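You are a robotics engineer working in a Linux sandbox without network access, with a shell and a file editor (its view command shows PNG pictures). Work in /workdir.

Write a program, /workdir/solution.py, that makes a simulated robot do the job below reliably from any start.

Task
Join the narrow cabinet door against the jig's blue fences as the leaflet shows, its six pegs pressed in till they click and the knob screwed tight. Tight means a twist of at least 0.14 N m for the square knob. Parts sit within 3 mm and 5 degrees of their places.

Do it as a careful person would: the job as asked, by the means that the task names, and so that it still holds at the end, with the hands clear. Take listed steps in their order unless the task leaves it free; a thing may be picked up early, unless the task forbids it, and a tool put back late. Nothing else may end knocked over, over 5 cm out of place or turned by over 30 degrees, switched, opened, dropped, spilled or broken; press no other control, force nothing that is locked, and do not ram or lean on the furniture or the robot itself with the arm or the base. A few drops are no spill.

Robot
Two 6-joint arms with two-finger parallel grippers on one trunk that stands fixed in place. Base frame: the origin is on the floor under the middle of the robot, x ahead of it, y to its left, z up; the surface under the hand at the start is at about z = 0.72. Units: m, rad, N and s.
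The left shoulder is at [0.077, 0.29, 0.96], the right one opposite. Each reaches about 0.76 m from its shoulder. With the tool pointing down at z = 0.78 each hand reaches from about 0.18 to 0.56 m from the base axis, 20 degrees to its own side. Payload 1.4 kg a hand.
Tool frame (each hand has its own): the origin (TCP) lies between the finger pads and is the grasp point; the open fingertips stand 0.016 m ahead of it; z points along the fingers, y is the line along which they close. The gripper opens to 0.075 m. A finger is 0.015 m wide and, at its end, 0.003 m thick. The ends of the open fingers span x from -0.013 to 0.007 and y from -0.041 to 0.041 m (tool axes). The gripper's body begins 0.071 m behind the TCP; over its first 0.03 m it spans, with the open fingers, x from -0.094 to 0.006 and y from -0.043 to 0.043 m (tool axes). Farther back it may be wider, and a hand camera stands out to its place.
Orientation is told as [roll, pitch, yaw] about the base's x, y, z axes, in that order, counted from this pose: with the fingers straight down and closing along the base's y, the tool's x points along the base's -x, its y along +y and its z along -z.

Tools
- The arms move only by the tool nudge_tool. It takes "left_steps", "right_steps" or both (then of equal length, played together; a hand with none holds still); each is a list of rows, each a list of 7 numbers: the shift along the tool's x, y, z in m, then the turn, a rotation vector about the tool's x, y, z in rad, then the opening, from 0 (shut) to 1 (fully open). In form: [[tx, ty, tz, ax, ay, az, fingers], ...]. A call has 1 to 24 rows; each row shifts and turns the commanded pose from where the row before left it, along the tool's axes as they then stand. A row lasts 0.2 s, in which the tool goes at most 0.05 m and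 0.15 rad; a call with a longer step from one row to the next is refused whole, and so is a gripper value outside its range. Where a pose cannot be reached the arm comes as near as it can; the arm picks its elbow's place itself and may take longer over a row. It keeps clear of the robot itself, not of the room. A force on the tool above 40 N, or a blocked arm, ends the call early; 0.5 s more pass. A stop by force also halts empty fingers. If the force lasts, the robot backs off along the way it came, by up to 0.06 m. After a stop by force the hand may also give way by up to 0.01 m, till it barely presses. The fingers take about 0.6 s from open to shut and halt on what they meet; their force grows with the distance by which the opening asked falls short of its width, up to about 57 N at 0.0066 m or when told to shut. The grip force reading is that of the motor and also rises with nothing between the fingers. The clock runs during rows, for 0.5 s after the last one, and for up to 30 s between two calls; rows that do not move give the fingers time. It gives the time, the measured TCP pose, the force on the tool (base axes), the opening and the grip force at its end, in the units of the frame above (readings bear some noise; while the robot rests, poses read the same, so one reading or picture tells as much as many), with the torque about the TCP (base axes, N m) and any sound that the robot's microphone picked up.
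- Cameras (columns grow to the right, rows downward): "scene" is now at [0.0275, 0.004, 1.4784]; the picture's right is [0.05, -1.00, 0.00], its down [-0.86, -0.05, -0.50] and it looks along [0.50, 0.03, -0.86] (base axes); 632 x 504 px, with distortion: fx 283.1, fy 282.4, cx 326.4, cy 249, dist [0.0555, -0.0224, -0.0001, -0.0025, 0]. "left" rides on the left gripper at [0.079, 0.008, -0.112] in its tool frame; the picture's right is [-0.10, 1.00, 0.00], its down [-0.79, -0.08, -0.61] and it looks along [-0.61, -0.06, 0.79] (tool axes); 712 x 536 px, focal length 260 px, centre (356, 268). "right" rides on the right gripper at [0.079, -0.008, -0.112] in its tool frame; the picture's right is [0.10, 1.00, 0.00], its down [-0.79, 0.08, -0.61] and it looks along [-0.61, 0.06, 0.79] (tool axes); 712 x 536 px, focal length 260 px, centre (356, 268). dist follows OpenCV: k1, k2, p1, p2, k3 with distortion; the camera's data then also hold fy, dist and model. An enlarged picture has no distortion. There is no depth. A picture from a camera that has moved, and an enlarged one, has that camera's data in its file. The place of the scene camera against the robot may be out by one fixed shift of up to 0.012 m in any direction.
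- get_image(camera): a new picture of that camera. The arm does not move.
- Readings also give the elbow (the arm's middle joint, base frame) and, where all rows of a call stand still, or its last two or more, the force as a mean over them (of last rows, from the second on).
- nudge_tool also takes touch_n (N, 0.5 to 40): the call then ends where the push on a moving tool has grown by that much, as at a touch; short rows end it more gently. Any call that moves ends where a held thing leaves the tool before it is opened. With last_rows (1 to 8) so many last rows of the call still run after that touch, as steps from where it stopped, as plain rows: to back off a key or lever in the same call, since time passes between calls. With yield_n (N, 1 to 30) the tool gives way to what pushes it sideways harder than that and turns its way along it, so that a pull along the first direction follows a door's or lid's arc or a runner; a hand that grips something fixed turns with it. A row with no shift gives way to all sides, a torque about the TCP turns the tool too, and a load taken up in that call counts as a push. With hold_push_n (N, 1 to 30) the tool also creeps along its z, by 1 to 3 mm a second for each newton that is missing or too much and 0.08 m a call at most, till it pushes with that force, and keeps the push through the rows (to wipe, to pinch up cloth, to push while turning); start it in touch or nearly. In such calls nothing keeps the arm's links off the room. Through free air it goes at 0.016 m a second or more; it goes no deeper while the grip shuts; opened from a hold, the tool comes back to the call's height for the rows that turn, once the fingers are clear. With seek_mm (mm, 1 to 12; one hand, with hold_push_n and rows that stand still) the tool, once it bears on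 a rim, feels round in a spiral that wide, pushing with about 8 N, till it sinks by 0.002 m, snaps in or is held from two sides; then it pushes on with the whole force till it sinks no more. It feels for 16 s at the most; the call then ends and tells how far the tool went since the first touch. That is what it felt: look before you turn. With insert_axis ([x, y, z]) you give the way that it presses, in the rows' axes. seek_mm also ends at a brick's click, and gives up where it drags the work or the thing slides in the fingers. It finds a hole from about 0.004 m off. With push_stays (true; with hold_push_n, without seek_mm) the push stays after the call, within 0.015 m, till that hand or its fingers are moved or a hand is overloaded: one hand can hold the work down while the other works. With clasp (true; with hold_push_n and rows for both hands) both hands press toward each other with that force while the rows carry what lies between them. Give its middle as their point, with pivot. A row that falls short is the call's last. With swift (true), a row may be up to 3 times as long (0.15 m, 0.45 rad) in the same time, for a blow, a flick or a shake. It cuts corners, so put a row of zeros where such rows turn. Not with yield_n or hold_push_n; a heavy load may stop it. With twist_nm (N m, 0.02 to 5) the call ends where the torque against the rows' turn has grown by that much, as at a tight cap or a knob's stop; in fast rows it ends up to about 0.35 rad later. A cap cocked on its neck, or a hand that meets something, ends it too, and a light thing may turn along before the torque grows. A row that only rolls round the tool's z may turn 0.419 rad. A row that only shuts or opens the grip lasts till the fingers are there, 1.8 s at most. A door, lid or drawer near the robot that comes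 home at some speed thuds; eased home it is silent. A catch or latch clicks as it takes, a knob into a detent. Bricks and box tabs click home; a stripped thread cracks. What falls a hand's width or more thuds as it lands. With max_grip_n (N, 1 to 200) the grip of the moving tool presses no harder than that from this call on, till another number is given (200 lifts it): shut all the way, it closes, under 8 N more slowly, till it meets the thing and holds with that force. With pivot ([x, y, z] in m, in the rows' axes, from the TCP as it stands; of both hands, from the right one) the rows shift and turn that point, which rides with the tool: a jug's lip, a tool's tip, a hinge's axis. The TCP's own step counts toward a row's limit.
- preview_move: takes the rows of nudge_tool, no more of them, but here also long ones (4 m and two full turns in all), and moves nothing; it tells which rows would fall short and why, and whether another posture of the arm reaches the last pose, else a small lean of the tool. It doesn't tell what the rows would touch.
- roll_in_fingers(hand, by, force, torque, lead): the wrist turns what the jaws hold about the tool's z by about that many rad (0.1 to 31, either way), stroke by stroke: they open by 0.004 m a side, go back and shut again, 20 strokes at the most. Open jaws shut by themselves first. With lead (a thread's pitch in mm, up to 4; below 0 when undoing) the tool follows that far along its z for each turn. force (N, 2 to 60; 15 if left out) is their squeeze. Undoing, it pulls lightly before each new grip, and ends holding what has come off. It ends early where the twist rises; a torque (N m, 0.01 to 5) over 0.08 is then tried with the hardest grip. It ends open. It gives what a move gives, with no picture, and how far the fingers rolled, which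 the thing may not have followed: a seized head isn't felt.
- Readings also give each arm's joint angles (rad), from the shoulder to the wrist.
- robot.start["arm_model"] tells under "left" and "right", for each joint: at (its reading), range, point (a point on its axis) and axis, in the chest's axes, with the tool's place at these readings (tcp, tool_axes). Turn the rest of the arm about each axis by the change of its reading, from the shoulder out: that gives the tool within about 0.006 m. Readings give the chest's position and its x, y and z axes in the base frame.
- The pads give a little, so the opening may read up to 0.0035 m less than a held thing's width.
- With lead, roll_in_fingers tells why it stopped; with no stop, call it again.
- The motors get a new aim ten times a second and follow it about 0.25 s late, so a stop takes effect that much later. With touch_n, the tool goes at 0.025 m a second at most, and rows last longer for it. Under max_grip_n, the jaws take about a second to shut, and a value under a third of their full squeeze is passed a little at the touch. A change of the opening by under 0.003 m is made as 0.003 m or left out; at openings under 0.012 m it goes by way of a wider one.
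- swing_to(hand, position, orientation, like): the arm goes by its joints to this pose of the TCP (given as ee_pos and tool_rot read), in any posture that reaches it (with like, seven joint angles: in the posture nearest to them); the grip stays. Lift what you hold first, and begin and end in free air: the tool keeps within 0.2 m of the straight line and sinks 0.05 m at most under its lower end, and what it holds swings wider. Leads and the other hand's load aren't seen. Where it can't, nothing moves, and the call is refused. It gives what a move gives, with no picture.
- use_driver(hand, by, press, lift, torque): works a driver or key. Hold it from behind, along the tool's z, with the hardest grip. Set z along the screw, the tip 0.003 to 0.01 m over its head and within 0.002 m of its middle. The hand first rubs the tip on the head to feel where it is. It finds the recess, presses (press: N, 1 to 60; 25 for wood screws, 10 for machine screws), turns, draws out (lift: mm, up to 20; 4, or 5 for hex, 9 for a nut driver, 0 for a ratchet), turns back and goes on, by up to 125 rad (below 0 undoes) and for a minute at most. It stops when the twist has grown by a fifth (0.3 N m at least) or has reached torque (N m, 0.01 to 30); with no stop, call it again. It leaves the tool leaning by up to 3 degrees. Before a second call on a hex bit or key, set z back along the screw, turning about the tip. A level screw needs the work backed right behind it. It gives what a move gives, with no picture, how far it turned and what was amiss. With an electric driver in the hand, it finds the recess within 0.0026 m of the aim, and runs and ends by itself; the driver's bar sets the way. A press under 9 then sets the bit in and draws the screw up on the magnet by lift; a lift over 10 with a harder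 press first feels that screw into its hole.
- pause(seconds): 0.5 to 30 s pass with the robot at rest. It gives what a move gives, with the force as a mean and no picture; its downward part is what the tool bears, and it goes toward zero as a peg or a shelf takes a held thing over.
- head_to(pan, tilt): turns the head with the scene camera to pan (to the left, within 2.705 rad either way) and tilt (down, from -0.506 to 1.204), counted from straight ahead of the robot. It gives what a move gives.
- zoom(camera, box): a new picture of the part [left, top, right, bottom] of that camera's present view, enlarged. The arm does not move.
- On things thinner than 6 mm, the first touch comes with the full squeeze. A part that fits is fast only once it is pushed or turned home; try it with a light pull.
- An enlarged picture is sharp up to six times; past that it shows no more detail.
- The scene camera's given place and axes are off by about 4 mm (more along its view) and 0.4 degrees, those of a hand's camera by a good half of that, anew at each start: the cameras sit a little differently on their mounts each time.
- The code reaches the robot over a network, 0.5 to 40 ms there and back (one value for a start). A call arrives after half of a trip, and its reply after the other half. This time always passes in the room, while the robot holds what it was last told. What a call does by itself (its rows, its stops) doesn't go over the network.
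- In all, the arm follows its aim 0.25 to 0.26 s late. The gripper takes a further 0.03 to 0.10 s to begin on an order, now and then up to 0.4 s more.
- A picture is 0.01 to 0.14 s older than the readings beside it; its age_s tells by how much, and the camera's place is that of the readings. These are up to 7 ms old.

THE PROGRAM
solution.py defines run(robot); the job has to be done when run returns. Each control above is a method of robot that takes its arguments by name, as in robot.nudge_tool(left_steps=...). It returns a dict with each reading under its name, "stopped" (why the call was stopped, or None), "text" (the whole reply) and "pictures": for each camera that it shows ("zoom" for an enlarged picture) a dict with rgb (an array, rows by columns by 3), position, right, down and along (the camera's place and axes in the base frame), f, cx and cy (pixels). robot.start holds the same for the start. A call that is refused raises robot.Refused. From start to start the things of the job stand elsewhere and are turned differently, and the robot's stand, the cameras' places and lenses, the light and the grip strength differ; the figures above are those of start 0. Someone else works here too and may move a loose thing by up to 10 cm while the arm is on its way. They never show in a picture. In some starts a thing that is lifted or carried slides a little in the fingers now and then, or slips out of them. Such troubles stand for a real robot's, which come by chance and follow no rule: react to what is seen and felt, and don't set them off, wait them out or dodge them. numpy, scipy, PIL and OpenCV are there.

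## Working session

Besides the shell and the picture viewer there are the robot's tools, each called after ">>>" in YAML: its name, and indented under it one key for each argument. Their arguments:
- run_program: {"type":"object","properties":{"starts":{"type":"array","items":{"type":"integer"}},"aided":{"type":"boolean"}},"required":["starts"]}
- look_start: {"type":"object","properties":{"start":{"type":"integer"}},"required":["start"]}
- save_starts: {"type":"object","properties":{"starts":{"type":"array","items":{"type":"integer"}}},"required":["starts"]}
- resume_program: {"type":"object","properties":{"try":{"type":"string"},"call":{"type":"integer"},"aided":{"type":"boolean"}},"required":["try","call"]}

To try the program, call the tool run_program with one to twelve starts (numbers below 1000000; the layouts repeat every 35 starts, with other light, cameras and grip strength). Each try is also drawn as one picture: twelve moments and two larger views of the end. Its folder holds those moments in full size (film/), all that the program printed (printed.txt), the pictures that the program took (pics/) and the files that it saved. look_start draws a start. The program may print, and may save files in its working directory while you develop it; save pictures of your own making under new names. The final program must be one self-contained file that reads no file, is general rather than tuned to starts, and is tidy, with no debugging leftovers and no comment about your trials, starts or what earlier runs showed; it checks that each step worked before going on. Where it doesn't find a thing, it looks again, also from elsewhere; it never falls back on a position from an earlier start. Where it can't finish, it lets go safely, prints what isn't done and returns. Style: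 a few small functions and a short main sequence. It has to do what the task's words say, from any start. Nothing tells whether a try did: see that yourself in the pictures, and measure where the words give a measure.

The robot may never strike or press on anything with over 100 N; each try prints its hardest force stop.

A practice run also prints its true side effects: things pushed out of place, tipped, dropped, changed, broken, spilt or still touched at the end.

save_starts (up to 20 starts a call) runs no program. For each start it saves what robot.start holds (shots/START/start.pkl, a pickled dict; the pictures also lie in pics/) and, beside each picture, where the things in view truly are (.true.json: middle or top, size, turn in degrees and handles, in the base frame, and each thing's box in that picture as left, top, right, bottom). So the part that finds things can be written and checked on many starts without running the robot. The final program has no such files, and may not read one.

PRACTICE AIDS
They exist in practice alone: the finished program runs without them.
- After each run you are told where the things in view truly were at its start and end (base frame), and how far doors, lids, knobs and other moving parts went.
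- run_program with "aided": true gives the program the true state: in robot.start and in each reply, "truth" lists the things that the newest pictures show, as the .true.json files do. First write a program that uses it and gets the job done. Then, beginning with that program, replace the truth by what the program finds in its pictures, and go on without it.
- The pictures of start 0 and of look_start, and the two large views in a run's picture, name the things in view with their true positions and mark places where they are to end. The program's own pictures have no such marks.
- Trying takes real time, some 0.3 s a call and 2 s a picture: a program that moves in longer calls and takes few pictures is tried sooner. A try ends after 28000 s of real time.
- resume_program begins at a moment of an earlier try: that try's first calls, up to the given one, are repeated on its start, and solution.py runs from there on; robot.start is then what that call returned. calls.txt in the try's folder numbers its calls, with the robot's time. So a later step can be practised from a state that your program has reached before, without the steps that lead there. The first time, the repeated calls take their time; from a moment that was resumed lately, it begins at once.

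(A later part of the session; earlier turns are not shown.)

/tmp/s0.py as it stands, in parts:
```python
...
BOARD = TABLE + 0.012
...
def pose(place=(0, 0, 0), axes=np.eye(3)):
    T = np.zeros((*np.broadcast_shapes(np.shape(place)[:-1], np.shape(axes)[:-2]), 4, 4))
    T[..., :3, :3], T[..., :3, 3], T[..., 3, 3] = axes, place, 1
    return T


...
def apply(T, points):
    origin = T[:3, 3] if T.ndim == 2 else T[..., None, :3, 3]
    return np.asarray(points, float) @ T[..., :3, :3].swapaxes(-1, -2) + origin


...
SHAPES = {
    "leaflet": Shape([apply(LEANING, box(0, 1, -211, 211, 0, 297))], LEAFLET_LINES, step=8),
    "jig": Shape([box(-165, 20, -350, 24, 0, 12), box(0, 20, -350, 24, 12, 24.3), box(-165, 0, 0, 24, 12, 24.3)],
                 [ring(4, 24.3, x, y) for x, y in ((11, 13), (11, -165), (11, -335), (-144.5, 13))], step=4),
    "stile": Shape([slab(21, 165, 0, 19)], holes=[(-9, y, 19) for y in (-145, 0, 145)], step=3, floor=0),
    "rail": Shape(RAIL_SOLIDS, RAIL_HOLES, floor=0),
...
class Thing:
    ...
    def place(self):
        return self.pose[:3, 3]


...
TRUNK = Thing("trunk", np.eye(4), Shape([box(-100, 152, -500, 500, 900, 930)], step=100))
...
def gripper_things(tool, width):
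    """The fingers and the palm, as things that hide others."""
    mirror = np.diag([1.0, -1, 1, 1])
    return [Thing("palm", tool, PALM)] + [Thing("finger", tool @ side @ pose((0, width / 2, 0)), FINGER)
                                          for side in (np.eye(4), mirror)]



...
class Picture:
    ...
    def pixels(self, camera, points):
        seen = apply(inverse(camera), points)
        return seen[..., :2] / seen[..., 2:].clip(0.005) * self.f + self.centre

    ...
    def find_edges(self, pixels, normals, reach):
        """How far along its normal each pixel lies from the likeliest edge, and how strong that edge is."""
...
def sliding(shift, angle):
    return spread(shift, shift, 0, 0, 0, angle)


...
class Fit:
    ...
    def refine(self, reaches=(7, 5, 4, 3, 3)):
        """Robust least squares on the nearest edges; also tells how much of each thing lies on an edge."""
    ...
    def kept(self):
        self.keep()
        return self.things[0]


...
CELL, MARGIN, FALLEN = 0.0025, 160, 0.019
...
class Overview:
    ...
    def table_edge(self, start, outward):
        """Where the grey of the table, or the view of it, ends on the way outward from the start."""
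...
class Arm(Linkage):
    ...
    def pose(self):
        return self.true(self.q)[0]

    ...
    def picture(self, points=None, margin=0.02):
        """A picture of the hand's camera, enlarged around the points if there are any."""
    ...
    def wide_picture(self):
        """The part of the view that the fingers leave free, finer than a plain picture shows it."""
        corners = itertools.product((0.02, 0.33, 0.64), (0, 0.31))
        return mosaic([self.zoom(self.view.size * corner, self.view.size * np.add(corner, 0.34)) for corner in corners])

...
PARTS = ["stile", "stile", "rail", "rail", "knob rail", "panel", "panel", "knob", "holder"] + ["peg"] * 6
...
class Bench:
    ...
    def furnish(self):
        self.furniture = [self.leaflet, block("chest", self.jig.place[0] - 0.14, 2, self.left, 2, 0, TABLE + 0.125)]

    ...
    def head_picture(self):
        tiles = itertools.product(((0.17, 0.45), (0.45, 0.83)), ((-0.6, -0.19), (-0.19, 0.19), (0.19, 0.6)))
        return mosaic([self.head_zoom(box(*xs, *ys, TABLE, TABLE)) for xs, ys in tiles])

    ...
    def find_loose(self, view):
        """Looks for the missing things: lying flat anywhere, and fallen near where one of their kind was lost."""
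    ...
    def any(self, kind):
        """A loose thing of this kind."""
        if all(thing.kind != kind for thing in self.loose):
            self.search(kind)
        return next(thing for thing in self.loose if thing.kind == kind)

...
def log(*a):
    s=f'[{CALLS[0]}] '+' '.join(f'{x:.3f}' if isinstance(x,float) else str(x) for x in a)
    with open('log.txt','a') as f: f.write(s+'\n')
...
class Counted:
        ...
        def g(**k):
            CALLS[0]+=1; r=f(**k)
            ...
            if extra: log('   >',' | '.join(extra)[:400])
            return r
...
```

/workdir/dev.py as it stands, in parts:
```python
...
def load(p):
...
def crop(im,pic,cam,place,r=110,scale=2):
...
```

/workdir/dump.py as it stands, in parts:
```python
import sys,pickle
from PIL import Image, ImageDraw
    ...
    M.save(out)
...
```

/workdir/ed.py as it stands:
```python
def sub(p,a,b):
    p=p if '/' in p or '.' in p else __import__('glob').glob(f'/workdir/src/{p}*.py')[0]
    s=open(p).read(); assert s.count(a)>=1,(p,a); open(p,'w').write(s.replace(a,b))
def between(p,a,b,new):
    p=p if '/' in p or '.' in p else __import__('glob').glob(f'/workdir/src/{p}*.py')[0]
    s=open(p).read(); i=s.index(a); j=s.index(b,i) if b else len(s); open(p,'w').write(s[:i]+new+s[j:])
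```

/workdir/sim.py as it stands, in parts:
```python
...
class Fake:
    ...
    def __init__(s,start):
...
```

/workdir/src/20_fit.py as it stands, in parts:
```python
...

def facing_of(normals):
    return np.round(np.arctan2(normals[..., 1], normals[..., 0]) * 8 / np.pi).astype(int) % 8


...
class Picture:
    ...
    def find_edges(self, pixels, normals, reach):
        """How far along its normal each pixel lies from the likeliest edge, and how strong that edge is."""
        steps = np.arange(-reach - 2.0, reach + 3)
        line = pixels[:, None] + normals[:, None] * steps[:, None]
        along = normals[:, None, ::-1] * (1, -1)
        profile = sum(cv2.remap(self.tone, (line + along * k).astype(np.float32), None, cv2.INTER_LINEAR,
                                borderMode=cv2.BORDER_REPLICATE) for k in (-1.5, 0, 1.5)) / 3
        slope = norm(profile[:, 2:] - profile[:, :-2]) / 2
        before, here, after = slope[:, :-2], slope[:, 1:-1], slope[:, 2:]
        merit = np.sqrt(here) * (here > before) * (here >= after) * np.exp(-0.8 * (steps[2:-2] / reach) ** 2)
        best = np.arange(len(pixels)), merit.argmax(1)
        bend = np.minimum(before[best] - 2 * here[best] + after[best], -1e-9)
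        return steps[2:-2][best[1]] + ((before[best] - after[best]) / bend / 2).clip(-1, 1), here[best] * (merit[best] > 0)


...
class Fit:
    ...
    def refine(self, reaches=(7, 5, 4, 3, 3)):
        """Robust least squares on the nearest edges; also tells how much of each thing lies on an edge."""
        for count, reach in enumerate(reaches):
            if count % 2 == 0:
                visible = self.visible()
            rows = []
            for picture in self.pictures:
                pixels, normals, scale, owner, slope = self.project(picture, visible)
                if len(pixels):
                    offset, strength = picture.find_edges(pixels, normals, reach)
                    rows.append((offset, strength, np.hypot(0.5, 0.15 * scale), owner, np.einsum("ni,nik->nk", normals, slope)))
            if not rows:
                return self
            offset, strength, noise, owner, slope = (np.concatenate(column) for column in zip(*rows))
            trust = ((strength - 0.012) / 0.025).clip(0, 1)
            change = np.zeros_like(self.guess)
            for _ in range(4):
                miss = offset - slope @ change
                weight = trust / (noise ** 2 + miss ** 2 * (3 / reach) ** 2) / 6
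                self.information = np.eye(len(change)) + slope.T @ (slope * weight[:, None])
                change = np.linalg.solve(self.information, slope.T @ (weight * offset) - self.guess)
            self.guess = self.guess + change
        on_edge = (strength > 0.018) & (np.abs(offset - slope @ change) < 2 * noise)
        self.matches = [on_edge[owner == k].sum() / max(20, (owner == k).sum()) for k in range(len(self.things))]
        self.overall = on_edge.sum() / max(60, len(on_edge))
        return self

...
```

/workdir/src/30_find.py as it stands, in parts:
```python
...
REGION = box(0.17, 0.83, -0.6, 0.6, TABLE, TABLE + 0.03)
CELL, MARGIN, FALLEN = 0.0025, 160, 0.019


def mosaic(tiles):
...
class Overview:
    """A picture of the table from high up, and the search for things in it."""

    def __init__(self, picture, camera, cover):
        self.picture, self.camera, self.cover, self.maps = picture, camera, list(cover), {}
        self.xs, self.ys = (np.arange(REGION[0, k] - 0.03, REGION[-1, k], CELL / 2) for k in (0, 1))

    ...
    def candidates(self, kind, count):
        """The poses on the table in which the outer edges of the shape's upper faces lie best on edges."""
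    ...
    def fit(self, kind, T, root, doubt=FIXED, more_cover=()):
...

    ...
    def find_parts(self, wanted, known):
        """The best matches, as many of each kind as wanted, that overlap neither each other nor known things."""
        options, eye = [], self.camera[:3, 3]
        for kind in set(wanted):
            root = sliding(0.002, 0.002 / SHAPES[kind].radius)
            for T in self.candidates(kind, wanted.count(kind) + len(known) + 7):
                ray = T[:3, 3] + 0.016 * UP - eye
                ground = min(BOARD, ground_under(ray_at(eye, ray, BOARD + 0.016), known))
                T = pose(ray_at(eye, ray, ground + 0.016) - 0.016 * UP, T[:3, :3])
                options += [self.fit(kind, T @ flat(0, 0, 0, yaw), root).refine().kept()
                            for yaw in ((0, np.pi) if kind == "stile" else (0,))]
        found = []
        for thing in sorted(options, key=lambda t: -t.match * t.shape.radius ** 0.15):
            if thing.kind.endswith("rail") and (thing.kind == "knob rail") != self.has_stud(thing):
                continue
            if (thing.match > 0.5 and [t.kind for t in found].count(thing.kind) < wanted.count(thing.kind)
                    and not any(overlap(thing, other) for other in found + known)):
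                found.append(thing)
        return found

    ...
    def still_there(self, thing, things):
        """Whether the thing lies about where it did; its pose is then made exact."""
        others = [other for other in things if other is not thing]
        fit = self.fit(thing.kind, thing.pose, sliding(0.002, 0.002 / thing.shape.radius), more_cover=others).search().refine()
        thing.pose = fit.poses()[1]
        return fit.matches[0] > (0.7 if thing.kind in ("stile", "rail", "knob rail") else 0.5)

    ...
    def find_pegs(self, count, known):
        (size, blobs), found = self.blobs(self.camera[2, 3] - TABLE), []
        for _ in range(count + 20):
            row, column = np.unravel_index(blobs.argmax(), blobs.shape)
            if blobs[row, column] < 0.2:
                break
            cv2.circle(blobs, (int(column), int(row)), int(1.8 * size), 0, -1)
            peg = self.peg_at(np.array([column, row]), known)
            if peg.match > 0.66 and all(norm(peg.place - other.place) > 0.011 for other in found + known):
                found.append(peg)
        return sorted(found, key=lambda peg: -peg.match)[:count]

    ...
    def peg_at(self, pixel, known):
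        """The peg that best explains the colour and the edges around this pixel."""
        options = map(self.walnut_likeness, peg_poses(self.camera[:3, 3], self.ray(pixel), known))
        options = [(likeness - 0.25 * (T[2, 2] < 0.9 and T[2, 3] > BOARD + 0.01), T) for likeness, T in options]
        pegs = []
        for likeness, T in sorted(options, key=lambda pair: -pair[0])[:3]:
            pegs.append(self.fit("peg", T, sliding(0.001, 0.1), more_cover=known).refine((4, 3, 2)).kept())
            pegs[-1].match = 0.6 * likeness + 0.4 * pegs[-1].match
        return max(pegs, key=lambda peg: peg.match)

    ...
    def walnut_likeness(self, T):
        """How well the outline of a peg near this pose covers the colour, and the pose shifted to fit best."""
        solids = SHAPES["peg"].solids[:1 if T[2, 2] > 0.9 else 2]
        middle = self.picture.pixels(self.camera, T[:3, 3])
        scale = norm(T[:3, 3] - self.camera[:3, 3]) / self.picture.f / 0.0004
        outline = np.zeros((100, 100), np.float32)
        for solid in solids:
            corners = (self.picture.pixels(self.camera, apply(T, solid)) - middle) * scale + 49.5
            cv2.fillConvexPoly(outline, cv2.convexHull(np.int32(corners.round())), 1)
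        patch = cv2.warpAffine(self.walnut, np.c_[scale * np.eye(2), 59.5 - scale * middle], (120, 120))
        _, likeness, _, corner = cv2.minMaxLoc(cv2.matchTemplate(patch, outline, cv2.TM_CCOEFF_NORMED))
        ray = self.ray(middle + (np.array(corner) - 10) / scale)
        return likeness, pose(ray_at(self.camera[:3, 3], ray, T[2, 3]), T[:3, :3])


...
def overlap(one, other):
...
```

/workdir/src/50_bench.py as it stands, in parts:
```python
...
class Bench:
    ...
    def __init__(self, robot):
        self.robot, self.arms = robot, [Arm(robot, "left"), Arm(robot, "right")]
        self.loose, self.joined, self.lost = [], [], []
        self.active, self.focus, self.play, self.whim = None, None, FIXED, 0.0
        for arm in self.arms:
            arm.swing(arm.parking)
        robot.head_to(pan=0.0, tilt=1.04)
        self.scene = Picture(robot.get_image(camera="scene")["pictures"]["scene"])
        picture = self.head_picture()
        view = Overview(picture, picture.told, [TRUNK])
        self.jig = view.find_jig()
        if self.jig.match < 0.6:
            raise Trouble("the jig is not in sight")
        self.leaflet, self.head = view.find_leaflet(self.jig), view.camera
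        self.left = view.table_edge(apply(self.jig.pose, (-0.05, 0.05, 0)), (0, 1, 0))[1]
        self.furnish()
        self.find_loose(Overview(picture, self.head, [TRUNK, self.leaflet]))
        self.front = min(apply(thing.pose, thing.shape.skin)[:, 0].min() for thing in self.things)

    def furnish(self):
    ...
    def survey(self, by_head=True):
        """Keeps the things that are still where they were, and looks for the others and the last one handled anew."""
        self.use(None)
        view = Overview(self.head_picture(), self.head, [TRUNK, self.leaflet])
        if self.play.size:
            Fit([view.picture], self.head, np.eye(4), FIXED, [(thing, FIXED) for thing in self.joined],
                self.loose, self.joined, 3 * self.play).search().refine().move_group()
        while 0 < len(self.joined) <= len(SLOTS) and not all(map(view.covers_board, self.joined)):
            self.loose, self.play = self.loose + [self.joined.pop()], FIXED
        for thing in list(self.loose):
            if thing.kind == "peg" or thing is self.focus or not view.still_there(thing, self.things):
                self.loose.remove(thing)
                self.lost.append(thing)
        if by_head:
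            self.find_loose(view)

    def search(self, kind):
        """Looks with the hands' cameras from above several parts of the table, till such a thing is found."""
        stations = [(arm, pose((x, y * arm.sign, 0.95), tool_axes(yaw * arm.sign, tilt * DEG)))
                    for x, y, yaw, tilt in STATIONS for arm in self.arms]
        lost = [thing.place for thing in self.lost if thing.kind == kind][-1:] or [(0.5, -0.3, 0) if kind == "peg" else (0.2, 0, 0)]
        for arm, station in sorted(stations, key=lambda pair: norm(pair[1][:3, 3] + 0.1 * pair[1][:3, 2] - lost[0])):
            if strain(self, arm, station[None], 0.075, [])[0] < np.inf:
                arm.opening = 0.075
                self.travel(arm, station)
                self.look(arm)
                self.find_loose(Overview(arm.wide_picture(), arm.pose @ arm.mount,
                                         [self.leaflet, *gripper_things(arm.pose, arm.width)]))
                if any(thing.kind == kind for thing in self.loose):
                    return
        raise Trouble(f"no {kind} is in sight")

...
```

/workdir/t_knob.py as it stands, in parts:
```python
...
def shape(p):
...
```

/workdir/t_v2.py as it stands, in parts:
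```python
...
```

View /tmp/m.png

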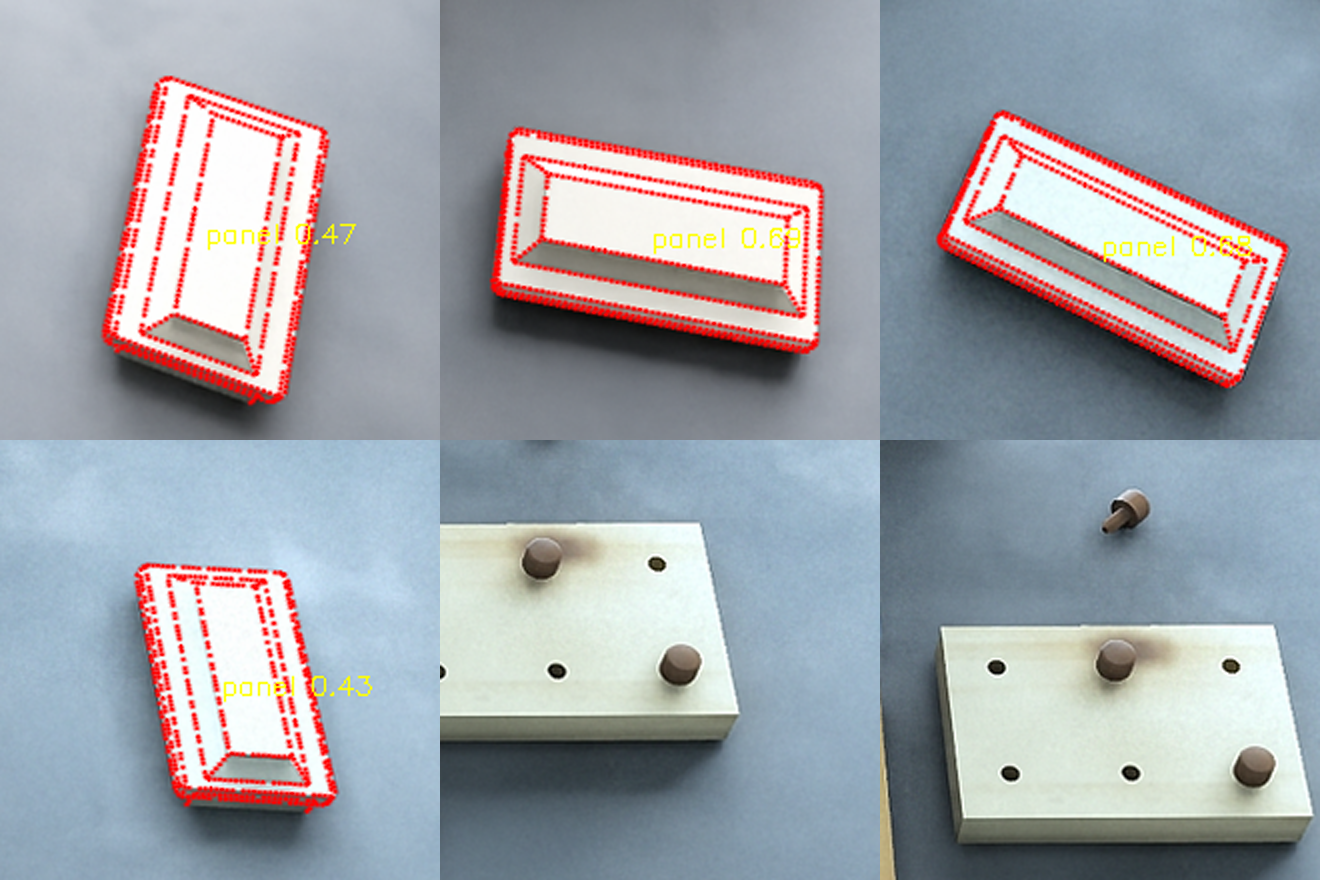

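```bash
cd /workdir; python - <<'EOF'
exec(open('ed.py').read())
sub('20','''        """How far along its normal each pixel lies from the likeliest edge, and how strong that edge is."""''','''        """How far along its normal each pixel lies from the likeliest edge, how strong that is, and if glare may hide it."""''')
sub('20','''        return steps[2:-2][best[1]] + ((before[best] - after[best]) / bend / 2).clip(-1, 1), here[best] * (merit[best] > 0)
''','''        offset = steps[2:-2][best[1]] + ((before[best] - after[best]) / bend / 2).clip(-1, 1)
        return offset, here[best] * (merit[best] > 0), profile[:, np.abs(steps) < 2].min((1, 2)) > GLARE
''')
sub('20','''def facing_of(normals):''','''GLARE = np.log(200 + 40)


def facing_of(normals):''')
sub('20','''                    offset, strength = picture.find_edges(pixels, normals, reach)
                    rows.append((offset, strength, np.hypot(0.5, 0.15 * scale), owner, np.einsum("ni,nik->nk", normals, slope)))
''','''                    rows.append((*picture.find_edges(pixels, normals, reach), np.hypot(0.5, 0.15 * scale), owner,
                                 np.einsum("ni,nik->nk", normals, slope)))
''')
sub('20','offset, strength, noise, owner, slope = (np','offset, strength, glare, noise, owner, slope = (np')
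sub('20','''        self.matches = [on_edge[owner == k].sum() / max(20, (owner == k).sum()) for k in range(len(self.things))]
        self.overall = on_edge.sum() / max(60, len(on_edge))
''','''        due = np.where(glare & ~on_edge, 0.3, 1)
        self.matches = [on_edge[owner == k].sum() / max(20, due[owner == k].sum()) for k in range(len(self.things))]
        self.overall = on_edge.sum() / max(60, due.sum())
''')
EOF
python t_v2.py; cat > t_all.py <<'EOF'
"""true and best false matches per kind over all layouts"""
from dev import *
L=pickle.load(open('layouts.pkl','rb')); R={}
for st in eval(sys.argv[1]):
    d=L[st]; T=d['camera']; pic=Picture(dict(rgb=cv2.imdecode(d['png'],1),f=d['f'],cx=d['centre'][0],cy=d['centre'][1],position=T[:3,3],right=T[:3,0],down=T[:3,1],along=T[:3,2]))
    ov=Overview(pic,T,[TRUNK,Thing('leaflet',d['leaflet'])]); jig=Thing('jig',d['jig']); W=[k for k in PARTS if k!='peg']
    f=ov.find_parts(W,[jig]); true=[t for t in f]
    for t in f: R.setdefault(t.kind,[[],[]])[0].append((round(float(t.match),2),st))
    if len(f)<9: print(st,'missing',Counter(W)-Counter(t.kind for t in f))
    for k in set(W):
        o=[ov.fit(k,P,sliding(.002,.002/SHAPES[k].radius)).refine().kept() for P in ov.candidates(k,12)]
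        o=[t for t in o if not any(overlap(t,u) for u in f+[jig])]
        if o: t=max(o,key=lambda t:t.match); R[k][1].append((round(float(t.match),2),st,round(t.place[1]-d['left'],2)>0))
    pegs=ov.find_pegs(9,f+[jig]); R.setdefault('peg',[[],[]])[0]+=[(round(float(t.match),2),st) for t in pegs[:6]]; R['peg'][1]+=[(round(float(t.match),2),st) for t in pegs[6:]]
for k,(a,b) in R.items(): print(k,sorted(a)[:5],'false',[(x[0],x[1])+(('off',) if len(x)>2 and x[2] else ()) for x in sorted(b)[::-1][:6]])
EOF
sed -i 's/peg.match > 0.66/peg.match > 0.5/' src/30_find.py; python t_all.py "range(35)"
```

```text
12 [(array([ 0.28, -0.2 ]), 0.81), (array([ 0.33, -0.37]), 0.66), (array([ 0.47, -0.19]), 0.41), (array([ 0.3 , -0.05]), 0.27), (array([0.33, 0.51]), 0.43), (array([0.29, 0.51]), 0.35), (array([0.36, 0.51]), 0.38), (array([0.27, 0.5 ]), 0.43), (array([0.31, 0.18]), 0.42), (array([0.23, 0.51]), 0.3)]
19 [(array([ 0.34, -0.31]), 0.75), (array([ 0.52, -0.42]), 0.62), (array([0.36, 0.5 ]), 0.43), (array([0.38, 0.5 ]), 0.38), (array([0.31, 0.5 ]), 0.39), (array([ 0.53, -0.18]), 0.37), (array([0.34, 0.5 ]), 0.42), (array([ 0.36, -0.09]), 0.36), (array([0.32, 0.28]), 0.24), (array([0.26, 0.5 ]), 0.32)]
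0.10697852 0.4513494459654996 [1.   0.   0.   0.74]
0.29237434 0.6419673049703558 [0.   0.   1.   0.74]
11 missing Counter({'stile': 1})
stile [(0.73, 5), (0.77, 12), (0.83, 17), (0.86, 28), (0.88, 29)] false [(0.66, 9), (0.64, 8), (0.62, 2), (0.59, 25), (0.58, 24), (0.57, 13)]
rail [(0.79, 5), (0.81, 34), (0.82, 5), (0.82, 32), (0.83, 34)] false [(0.6, 17, 'off'), (0.51, 9, 'off'), (0.5, 24), (0.48, 32, 'off'), (0.46, 33, 'off'), (0.46, 31, 'off')]
knob rail [(0.72, 12), (0.81, 8), (0.81, 10), (0.81, 15), (0.81, 18)] false [(0.58, 17, 'off'), (0.46, 33, 'off'), (0.46, 24), (0.43, 32, 'off'), (0.42, 31, 'off'), (0.42, 27, 'off')]
holder [(0.81, 0), (0.87, 2), (0.87, 16), (0.88, 29), (0.89, 8)] false [(0.62, 1), (0.58, 32, 'off'), (0.58, 31, 'off'), (0.58, 13, 'off'), (0.57, 3, 'off'), (0.55, 16, 'off')]
panel [(0.62, 24), (0.63, 19), (0.65, 12), (0.67, 18), (0.68, 2)] false [(0.52, 26, 'off'), (0.51, 28, 'off'), (0.47, 27, 'off'), (0.46, 34, 'off'), (0.46, 9, 'off'), (0.45, 6, 'off')]
knob [(0.63, 25), (0.64, 17), (0.64, 26), (0.65, 3), (0.65, 32)] false [(0.58, 24), (0.52, 25), (0.51, 19), (0.51, 11, 'off'), (0.49, 31), (0.48, 9)]
peg [(0.62, 11), (0.63, 19), (0.64, 9), (0.7, 26), (0.71, 16)] false [(0.71, 32), (0.67, 26), (0.64, 33), (0.63, 19), (0.63, 2), (0.62, 27)]
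```

```bash
cd /workdir; python - <<'EOF'
exec(open('ed.py').read())
sub('30','if (thing.match > 0.5 and [t.kind','if (thing.match > GOOD_MATCH.get(thing.kind, 0.67) and [t.kind')
sub('30','fit.matches[0] > (0.7 if thing.kind in ("stile", "rail", "knob rail") else 0.5)','fit.matches[0] > GOOD_MATCH.get(thing.kind, 0.67)')
sub('30','CELL, MARGIN, FALLEN = 0.0025, 160, 0.019\n','CELL, MARGIN, FALLEN = 0.0025, 160, 0.019\nGOOD_MATCH = {"panel": 0.53, "knob": 0.53}\n')
EOF
cat > t_v3.py <<'EOF'
from dev import *
L=pickle.load(open('layouts.pkl','rb')); out=[]
for st in range(35):
    d=L[st]; T=d['camera']; pic=Picture(dict(rgb=cv2.imdecode(d['png'],1),f=d['f'],cx=d['centre'][0],cy=d['centre'][1],position=T[:3,3],right=T[:3,0],down=T[:3,1],along=T[:3,2]))
    ov=Overview(pic,T,[TRUNK,Thing('leaflet',d['leaflet'])]); known=[Thing('jig',d['jig'])]+[Thing(*t) for t in d['loose'] if t[0]!='peg']
    pegs=ov.find_pegs(9,known)
    for i,t in enumerate(pegs):
        if i>=5:
            im=crop(pic.rgb,pic,T,t.place,24,2).copy(); cv2.putText(im,f'{st} {i} {t.match:.2f}',(1,11),0,.4,(255,0,0)); out.append((t.match,im))
ims=[im for _,im in sorted(out,key=lambda o:o[0]) if _<.78][-60:]
while len(ims)%15: ims.append(ims[0]*0)
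cv2.imwrite('/tmp/m.png',np.vstack([np.hstack(ims[i:i+15]) for i in range(0,len(ims),15)])[...,::-1])
EOF
python t_v3.py
```

```text
(no output)
```

View /tmp/m.png

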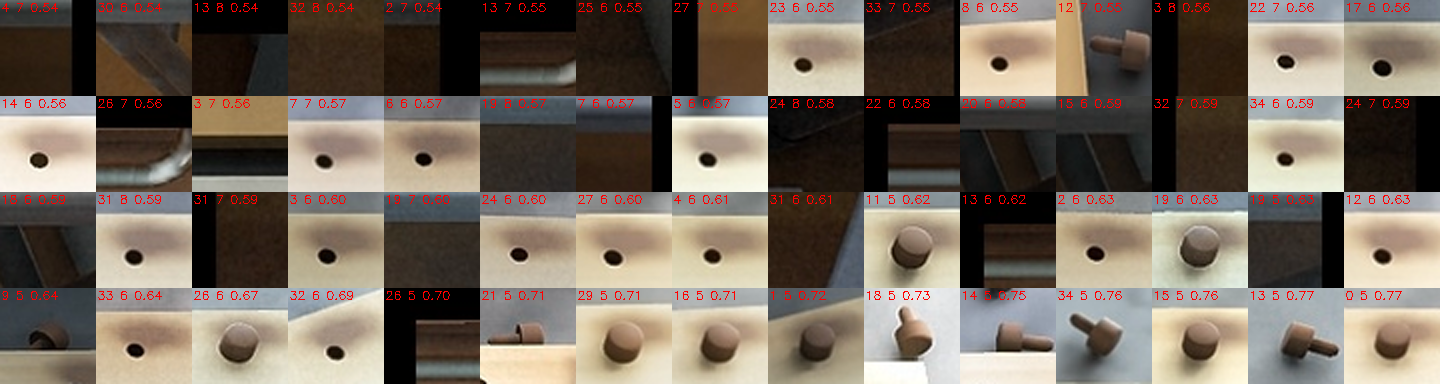

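```bash
cd /workdir; python - <<'EOF'
exec(open('ed.py').read())
sub('30','''    def __init__(self, picture, camera, cover):
        self.picture, self.camera, self.cover, self.maps = picture, camera, list(cover), {}
''','''    def __init__(self, picture, camera, cover, front=0.0, left=1.0):
        self.picture, self.camera, self.cover, self.maps = picture, camera, list(cover), {}
        self.on_table = lambda thing: thing.place[0] > front and thing.place[1] < left
''')
sub('30','''                    and not any(overlap(thing, other) for other in found + known)):''','''                    and self.on_table(thing) and not any(overlap(thing, other) for other in found + known)):''')
sub('30','if peg.match > 0.5 and all(','if peg.match > 0.5 and self.on_table(peg) and all(')
sub('30','''        patch = cv2.warpAffine(self.walnut, np.c_[scale * np.eye(2), 59.5 - scale * middle], (120, 120))
        _, likeness, _, corner = cv2.minMaxLoc(cv2.matchTemplate(patch, outline, cv2.TM_CCOEFF_NORMED))
''','''        patch, tone = (cv2.warpAffine(image, np.c_[scale * np.eye(2), 59.5 - scale * middle], (120, 120))
                       for image in (self.walnut, self.picture.tone))
        _, likeness, _, corner = cv2.minMaxLoc(cv2.matchTemplate(patch, outline, cv2.TM_CCOEFF_NORMED))
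        if T[2, 3] > BOARD + 0.01:
            darkness = np.percentile(tone[..., 1], 75) - np.median(tone[corner[1]:, corner[0]:, 1][:100, :100][outline > 0])
            likeness += np.clip(2 * (darkness - 0.35), -0.4, 0.1) - 0.25 * (T[2, 2] < 0.9)
''')
sub('30','''        options = [(likeness - 0.25 * (T[2, 2] < 0.9 and T[2, 3] > BOARD + 0.01), T) for likeness, T in options]
''','')
sub('30','''        """How well the outline of a peg near this pose covers the colour, and the pose shifted to fit best."""''','''        """How well the outline of a peg near this pose covers the colour, and the pose shifted to fit best.

        On pale wood, which has knots of that colour, it also has to be dark.
        """''')
sub('50','''        self.left = view.table_edge(apply(self.jig.pose, (-0.05, 0.05, 0)), (0, 1, 0))[1]
        self.furnish()
        self.find_loose(Overview(picture, self.head, [TRUNK, self.leaflet]))
        self.front = min(apply(thing.pose, thing.shape.skin)[:, 0].min() for thing in self.things)
''','''        self.front = view.table_edge(apply(self.jig.pose, (-0.27, -0.165, 0)), (-1, 0, 0))[0]
        self.left = view.table_edge(apply(self.jig.pose, (-0.05, 0.05, 0)), (0, 1, 0))[1]
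        self.furnish()
        self.find_loose(self.overview(picture, self.head, [TRUNK]))

    def overview(self, picture, camera, cover):
        return Overview(picture, camera, [self.leaflet, *cover], self.front - 0.03, self.left)
''')
sub('50','Overview(self.head_picture(), self.head, [TRUNK, self.leaflet])','self.overview(self.head_picture(), self.head, [TRUNK])')
sub('50','''                self.find_loose(Overview(arm.wide_picture(), arm.pose @ arm.mount,
                                         [self.leaflet, *gripper_things(arm.pose, arm.width)]))
''','''                self.find_loose(self.overview(arm.wide_picture(), arm.pose @ arm.mount, gripper_things(arm.pose, arm.width)))
''')
s=open('t_v3.py').read().replace("known=[","fr=ov.table_edge(apply(d['jig'],(-.27,-.165,0)),(-1,0,0))[0]; print('%d %.3f %.3f;'%(st,fr-d['jig'][0,3],min(apply(P,SHAPES[k].skin)[:,0].min() for k,P in d['loose'])-fr),end=' '); ov=Overview(pic,T,[TRUNK,Thing('leaflet',d['leaflet'])],fr-.03,d['left']); known=[")
open('t_v3.py','w').write(s)
EOF
python t_v3.py
```

```text
0 -0.353 0.041; 1 -0.349 0.036; 2 -0.350 0.033; 3 -0.322 -0.001; 4 -0.351 0.041; 5 -0.318 -0.004; 6 -0.352 0.035; 7 -0.350 0.031; 8 -0.350 0.033; 9 -0.350 0.007; 10 -0.351 0.024; 11 -0.278 -0.022; 12 -0.320 -0.005; 13 -0.352 0.025; 14 -0.324 0.024; 15 -0.352 0.033; 16 -0.350 0.027; 17 -0.274 -0.025; 18 -0.292 -0.012; 19 -0.350 0.021; 20 -0.352 0.034; 21 -0.350 0.023; 22 -0.352 0.024; 23 -0.350 0.031; 24 -0.352 0.012; 25 -0.296 -0.019; 26 -0.352 0.031; 27 -0.322 0.002; 28 -0.351 0.029; 29 -0.317 -0.027; 30 -0.351 0.007; 31 -0.319 -0.003; 32 -0.322 -0.004; 33 -0.351 0.015; 34 -0.352 0.021; 
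```

View /tmp/m.png

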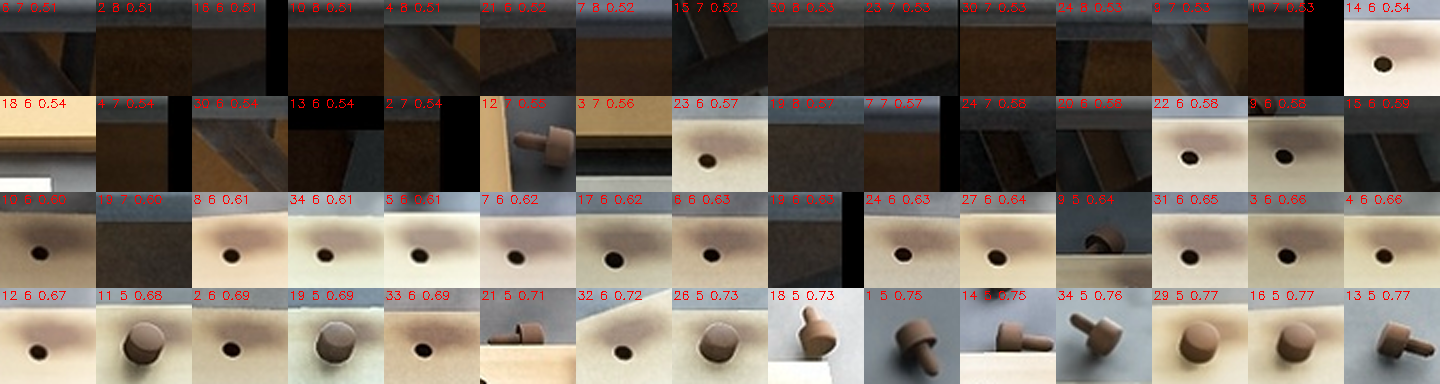

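```bash
cd /workdir; python - <<'EOF'
exec(open('ed.py').read())
sub('30','camera, cover, front=0.0, left=1.0):','camera, cover, left=1.0):')
sub('30','''self.maps = picture, camera, list(cover), {}
        self.on_table = lambda thing: thing.place[0] > front and thing.place[1] < left
''','''self.left, self.maps = picture, camera, list(cover), left, {}
''')
sub('30','self.on_table(thing)','thing.place[1] < self.left')
sub('30',' and self.on_table(peg)',' and peg.place[1] < self.left')
sub('30','''        if T[2, 3] > BOARD + 0.01:
''','''        likeness -= 2 * max(0.0, patch.mean() - 0.25)
        if T[2, 3] > BOARD + 0.01:
''')
sub('50','''        self.front = view.table_edge(apply(self.jig.pose, (-0.27, -0.165, 0)), (-1, 0, 0))[0]
''','')
sub('50','''        self.find_loose(self.overview(picture, self.head, [TRUNK]))
''','''        self.find_loose(self.overview(picture, self.head, [TRUNK]))
        self.front = min(apply(thing.pose, thing.shape.skin)[:, 0].min() for thing in self.things)
''')
sub('50','self.front - 0.03, self.left)','self.left)')
import re
s=open('t_v3.py').read(); s=re.sub(r"fr=ov.*?end=' '\); ","",s).replace("fr-.03,","")
s=s.replace("        if i>=5:","""        if t.place[2]>BOARD+.005 or i>=6:
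            u=pic.pixels(T,t.place).astype(int); g=pic.tone[u[1]-24:u[1]+25,u[0]-24:u[0]+25,1]
            if g.size and (i>=6 or t.match<.8): print(f'{st}/{i} z{t.place[2]:.3f} up{t.pose[2,2]:.0f} d{np.percentile(g,75)-np.median(g[19:30,19:30]):.2f}',end='; ')
        if i>=5:""")
open('t_v3.py','w').write(s)
EOF
python t_v3.py
```

```text
1/3 z0.743 up1 d0.47; 2/6 z0.743 up1 d0.39; 2/7 z0.727 up0 d0.05; 2/8 z0.727 up0 d0.26; 3/6 z0.743 up1 d0.40; 3/7 z0.727 up0 d0.88; 4/6 z0.743 up1 d0.38; 4/7 z0.727 up0 d0.13; 5/6 z0.743 up1 d0.38; 6/6 z0.743 up1 d0.42; 7/6 z0.743 up1 d0.39; 7/7 z0.727 up0 d0.17; 8/6 z0.743 up1 d0.39; 9/6 z0.743 up1 d0.49; 9/7 z0.727 up0 d0.25; 10/6 z0.743 up1 d0.45; 10/7 z0.727 up0 d0.26; 11/5 z0.743 up1 d0.42; 12/6 z0.743 up1 d0.37; 12/7 z0.727 up0 d0.76; 14/6 z0.743 up1 d0.32; 15/6 z0.727 up0 d0.36; 16/5 z0.743 up1 d0.46; 17/6 z0.743 up1 d0.43; 18/6 z0.727 up0 d0.38; 18/7 z0.727 up0 d0.84; 19/5 z0.743 up1 d0.49; 19/6 z0.727 up0 d0.29; 20/6 z0.727 up0 d0.36; 22/6 z0.743 up1 d0.36; 23/6 z0.743 up1 d0.35; 23/7 z0.727 up0 d0.12; 24/6 z0.743 up1 d0.37; 24/7 z0.727 up0 d0.37; 26/5 z0.743 up1 d0.45; 27/6 z0.743 up1 d0.36; 29/5 z0.743 up1 d0.43; 30/6 z0.727 up0 d0.23; 30/7 z0.727 up0 d0.19; 31/6 z0.743 up1 d0.40; 32/6 z0.743 up1 d0.36; 33/6 z0.743 up1 d0.38; 34/6 z0.743 up1 d0.36; 
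```

```bash
cd /workdir; ls; wc -l src/*.py
```

```text
build.py
dev.py
dims.py
dims2.py
dump.py
ed.py
exp
holds.pkl
kin.py
layouts.pkl
layouts_old.pkl
lg.sh
lib0.py
mk_holds.py
mk_layouts.py
mk_real.py
mont.py
pics
runs
shots
sim.py
sim2.sh
sm.sh
solution.py
src
src_ctx7
start0
t2.py
t_all.py
t_edge.py
t_f.py
t_f2.py
t_f3.py
t_fall.py
t_find.py
t_fine.py
t_fine2.py
t_fine3.py
t_fine4.py
t_fing.py
t_fing2.py
t_fing3.py
t_g.py
t_hold.py
t_ik.py
t_ik2.py
t_ins.py
t_k.py
t_knob.py
t_m.py
t_model.py
t_panel.py
t_peg.py
t_rec.py
t_self.py
t_v.py
t_v2.py
t_v3.py
t_views.py
tmp
why.py
    95 src/00_head.py
   134 src/10_shapes.py
   207 src/20_fit.py
   308 src/30_find.py
   286 src/40_arm.py
   261 src/50_bench.py
   342 src/60_carry.py
   136 src/70_frame.py
    92 src/80_pegs.py
    79 src/85_knob.py
    39 src/89_work.py
  1979 total
```

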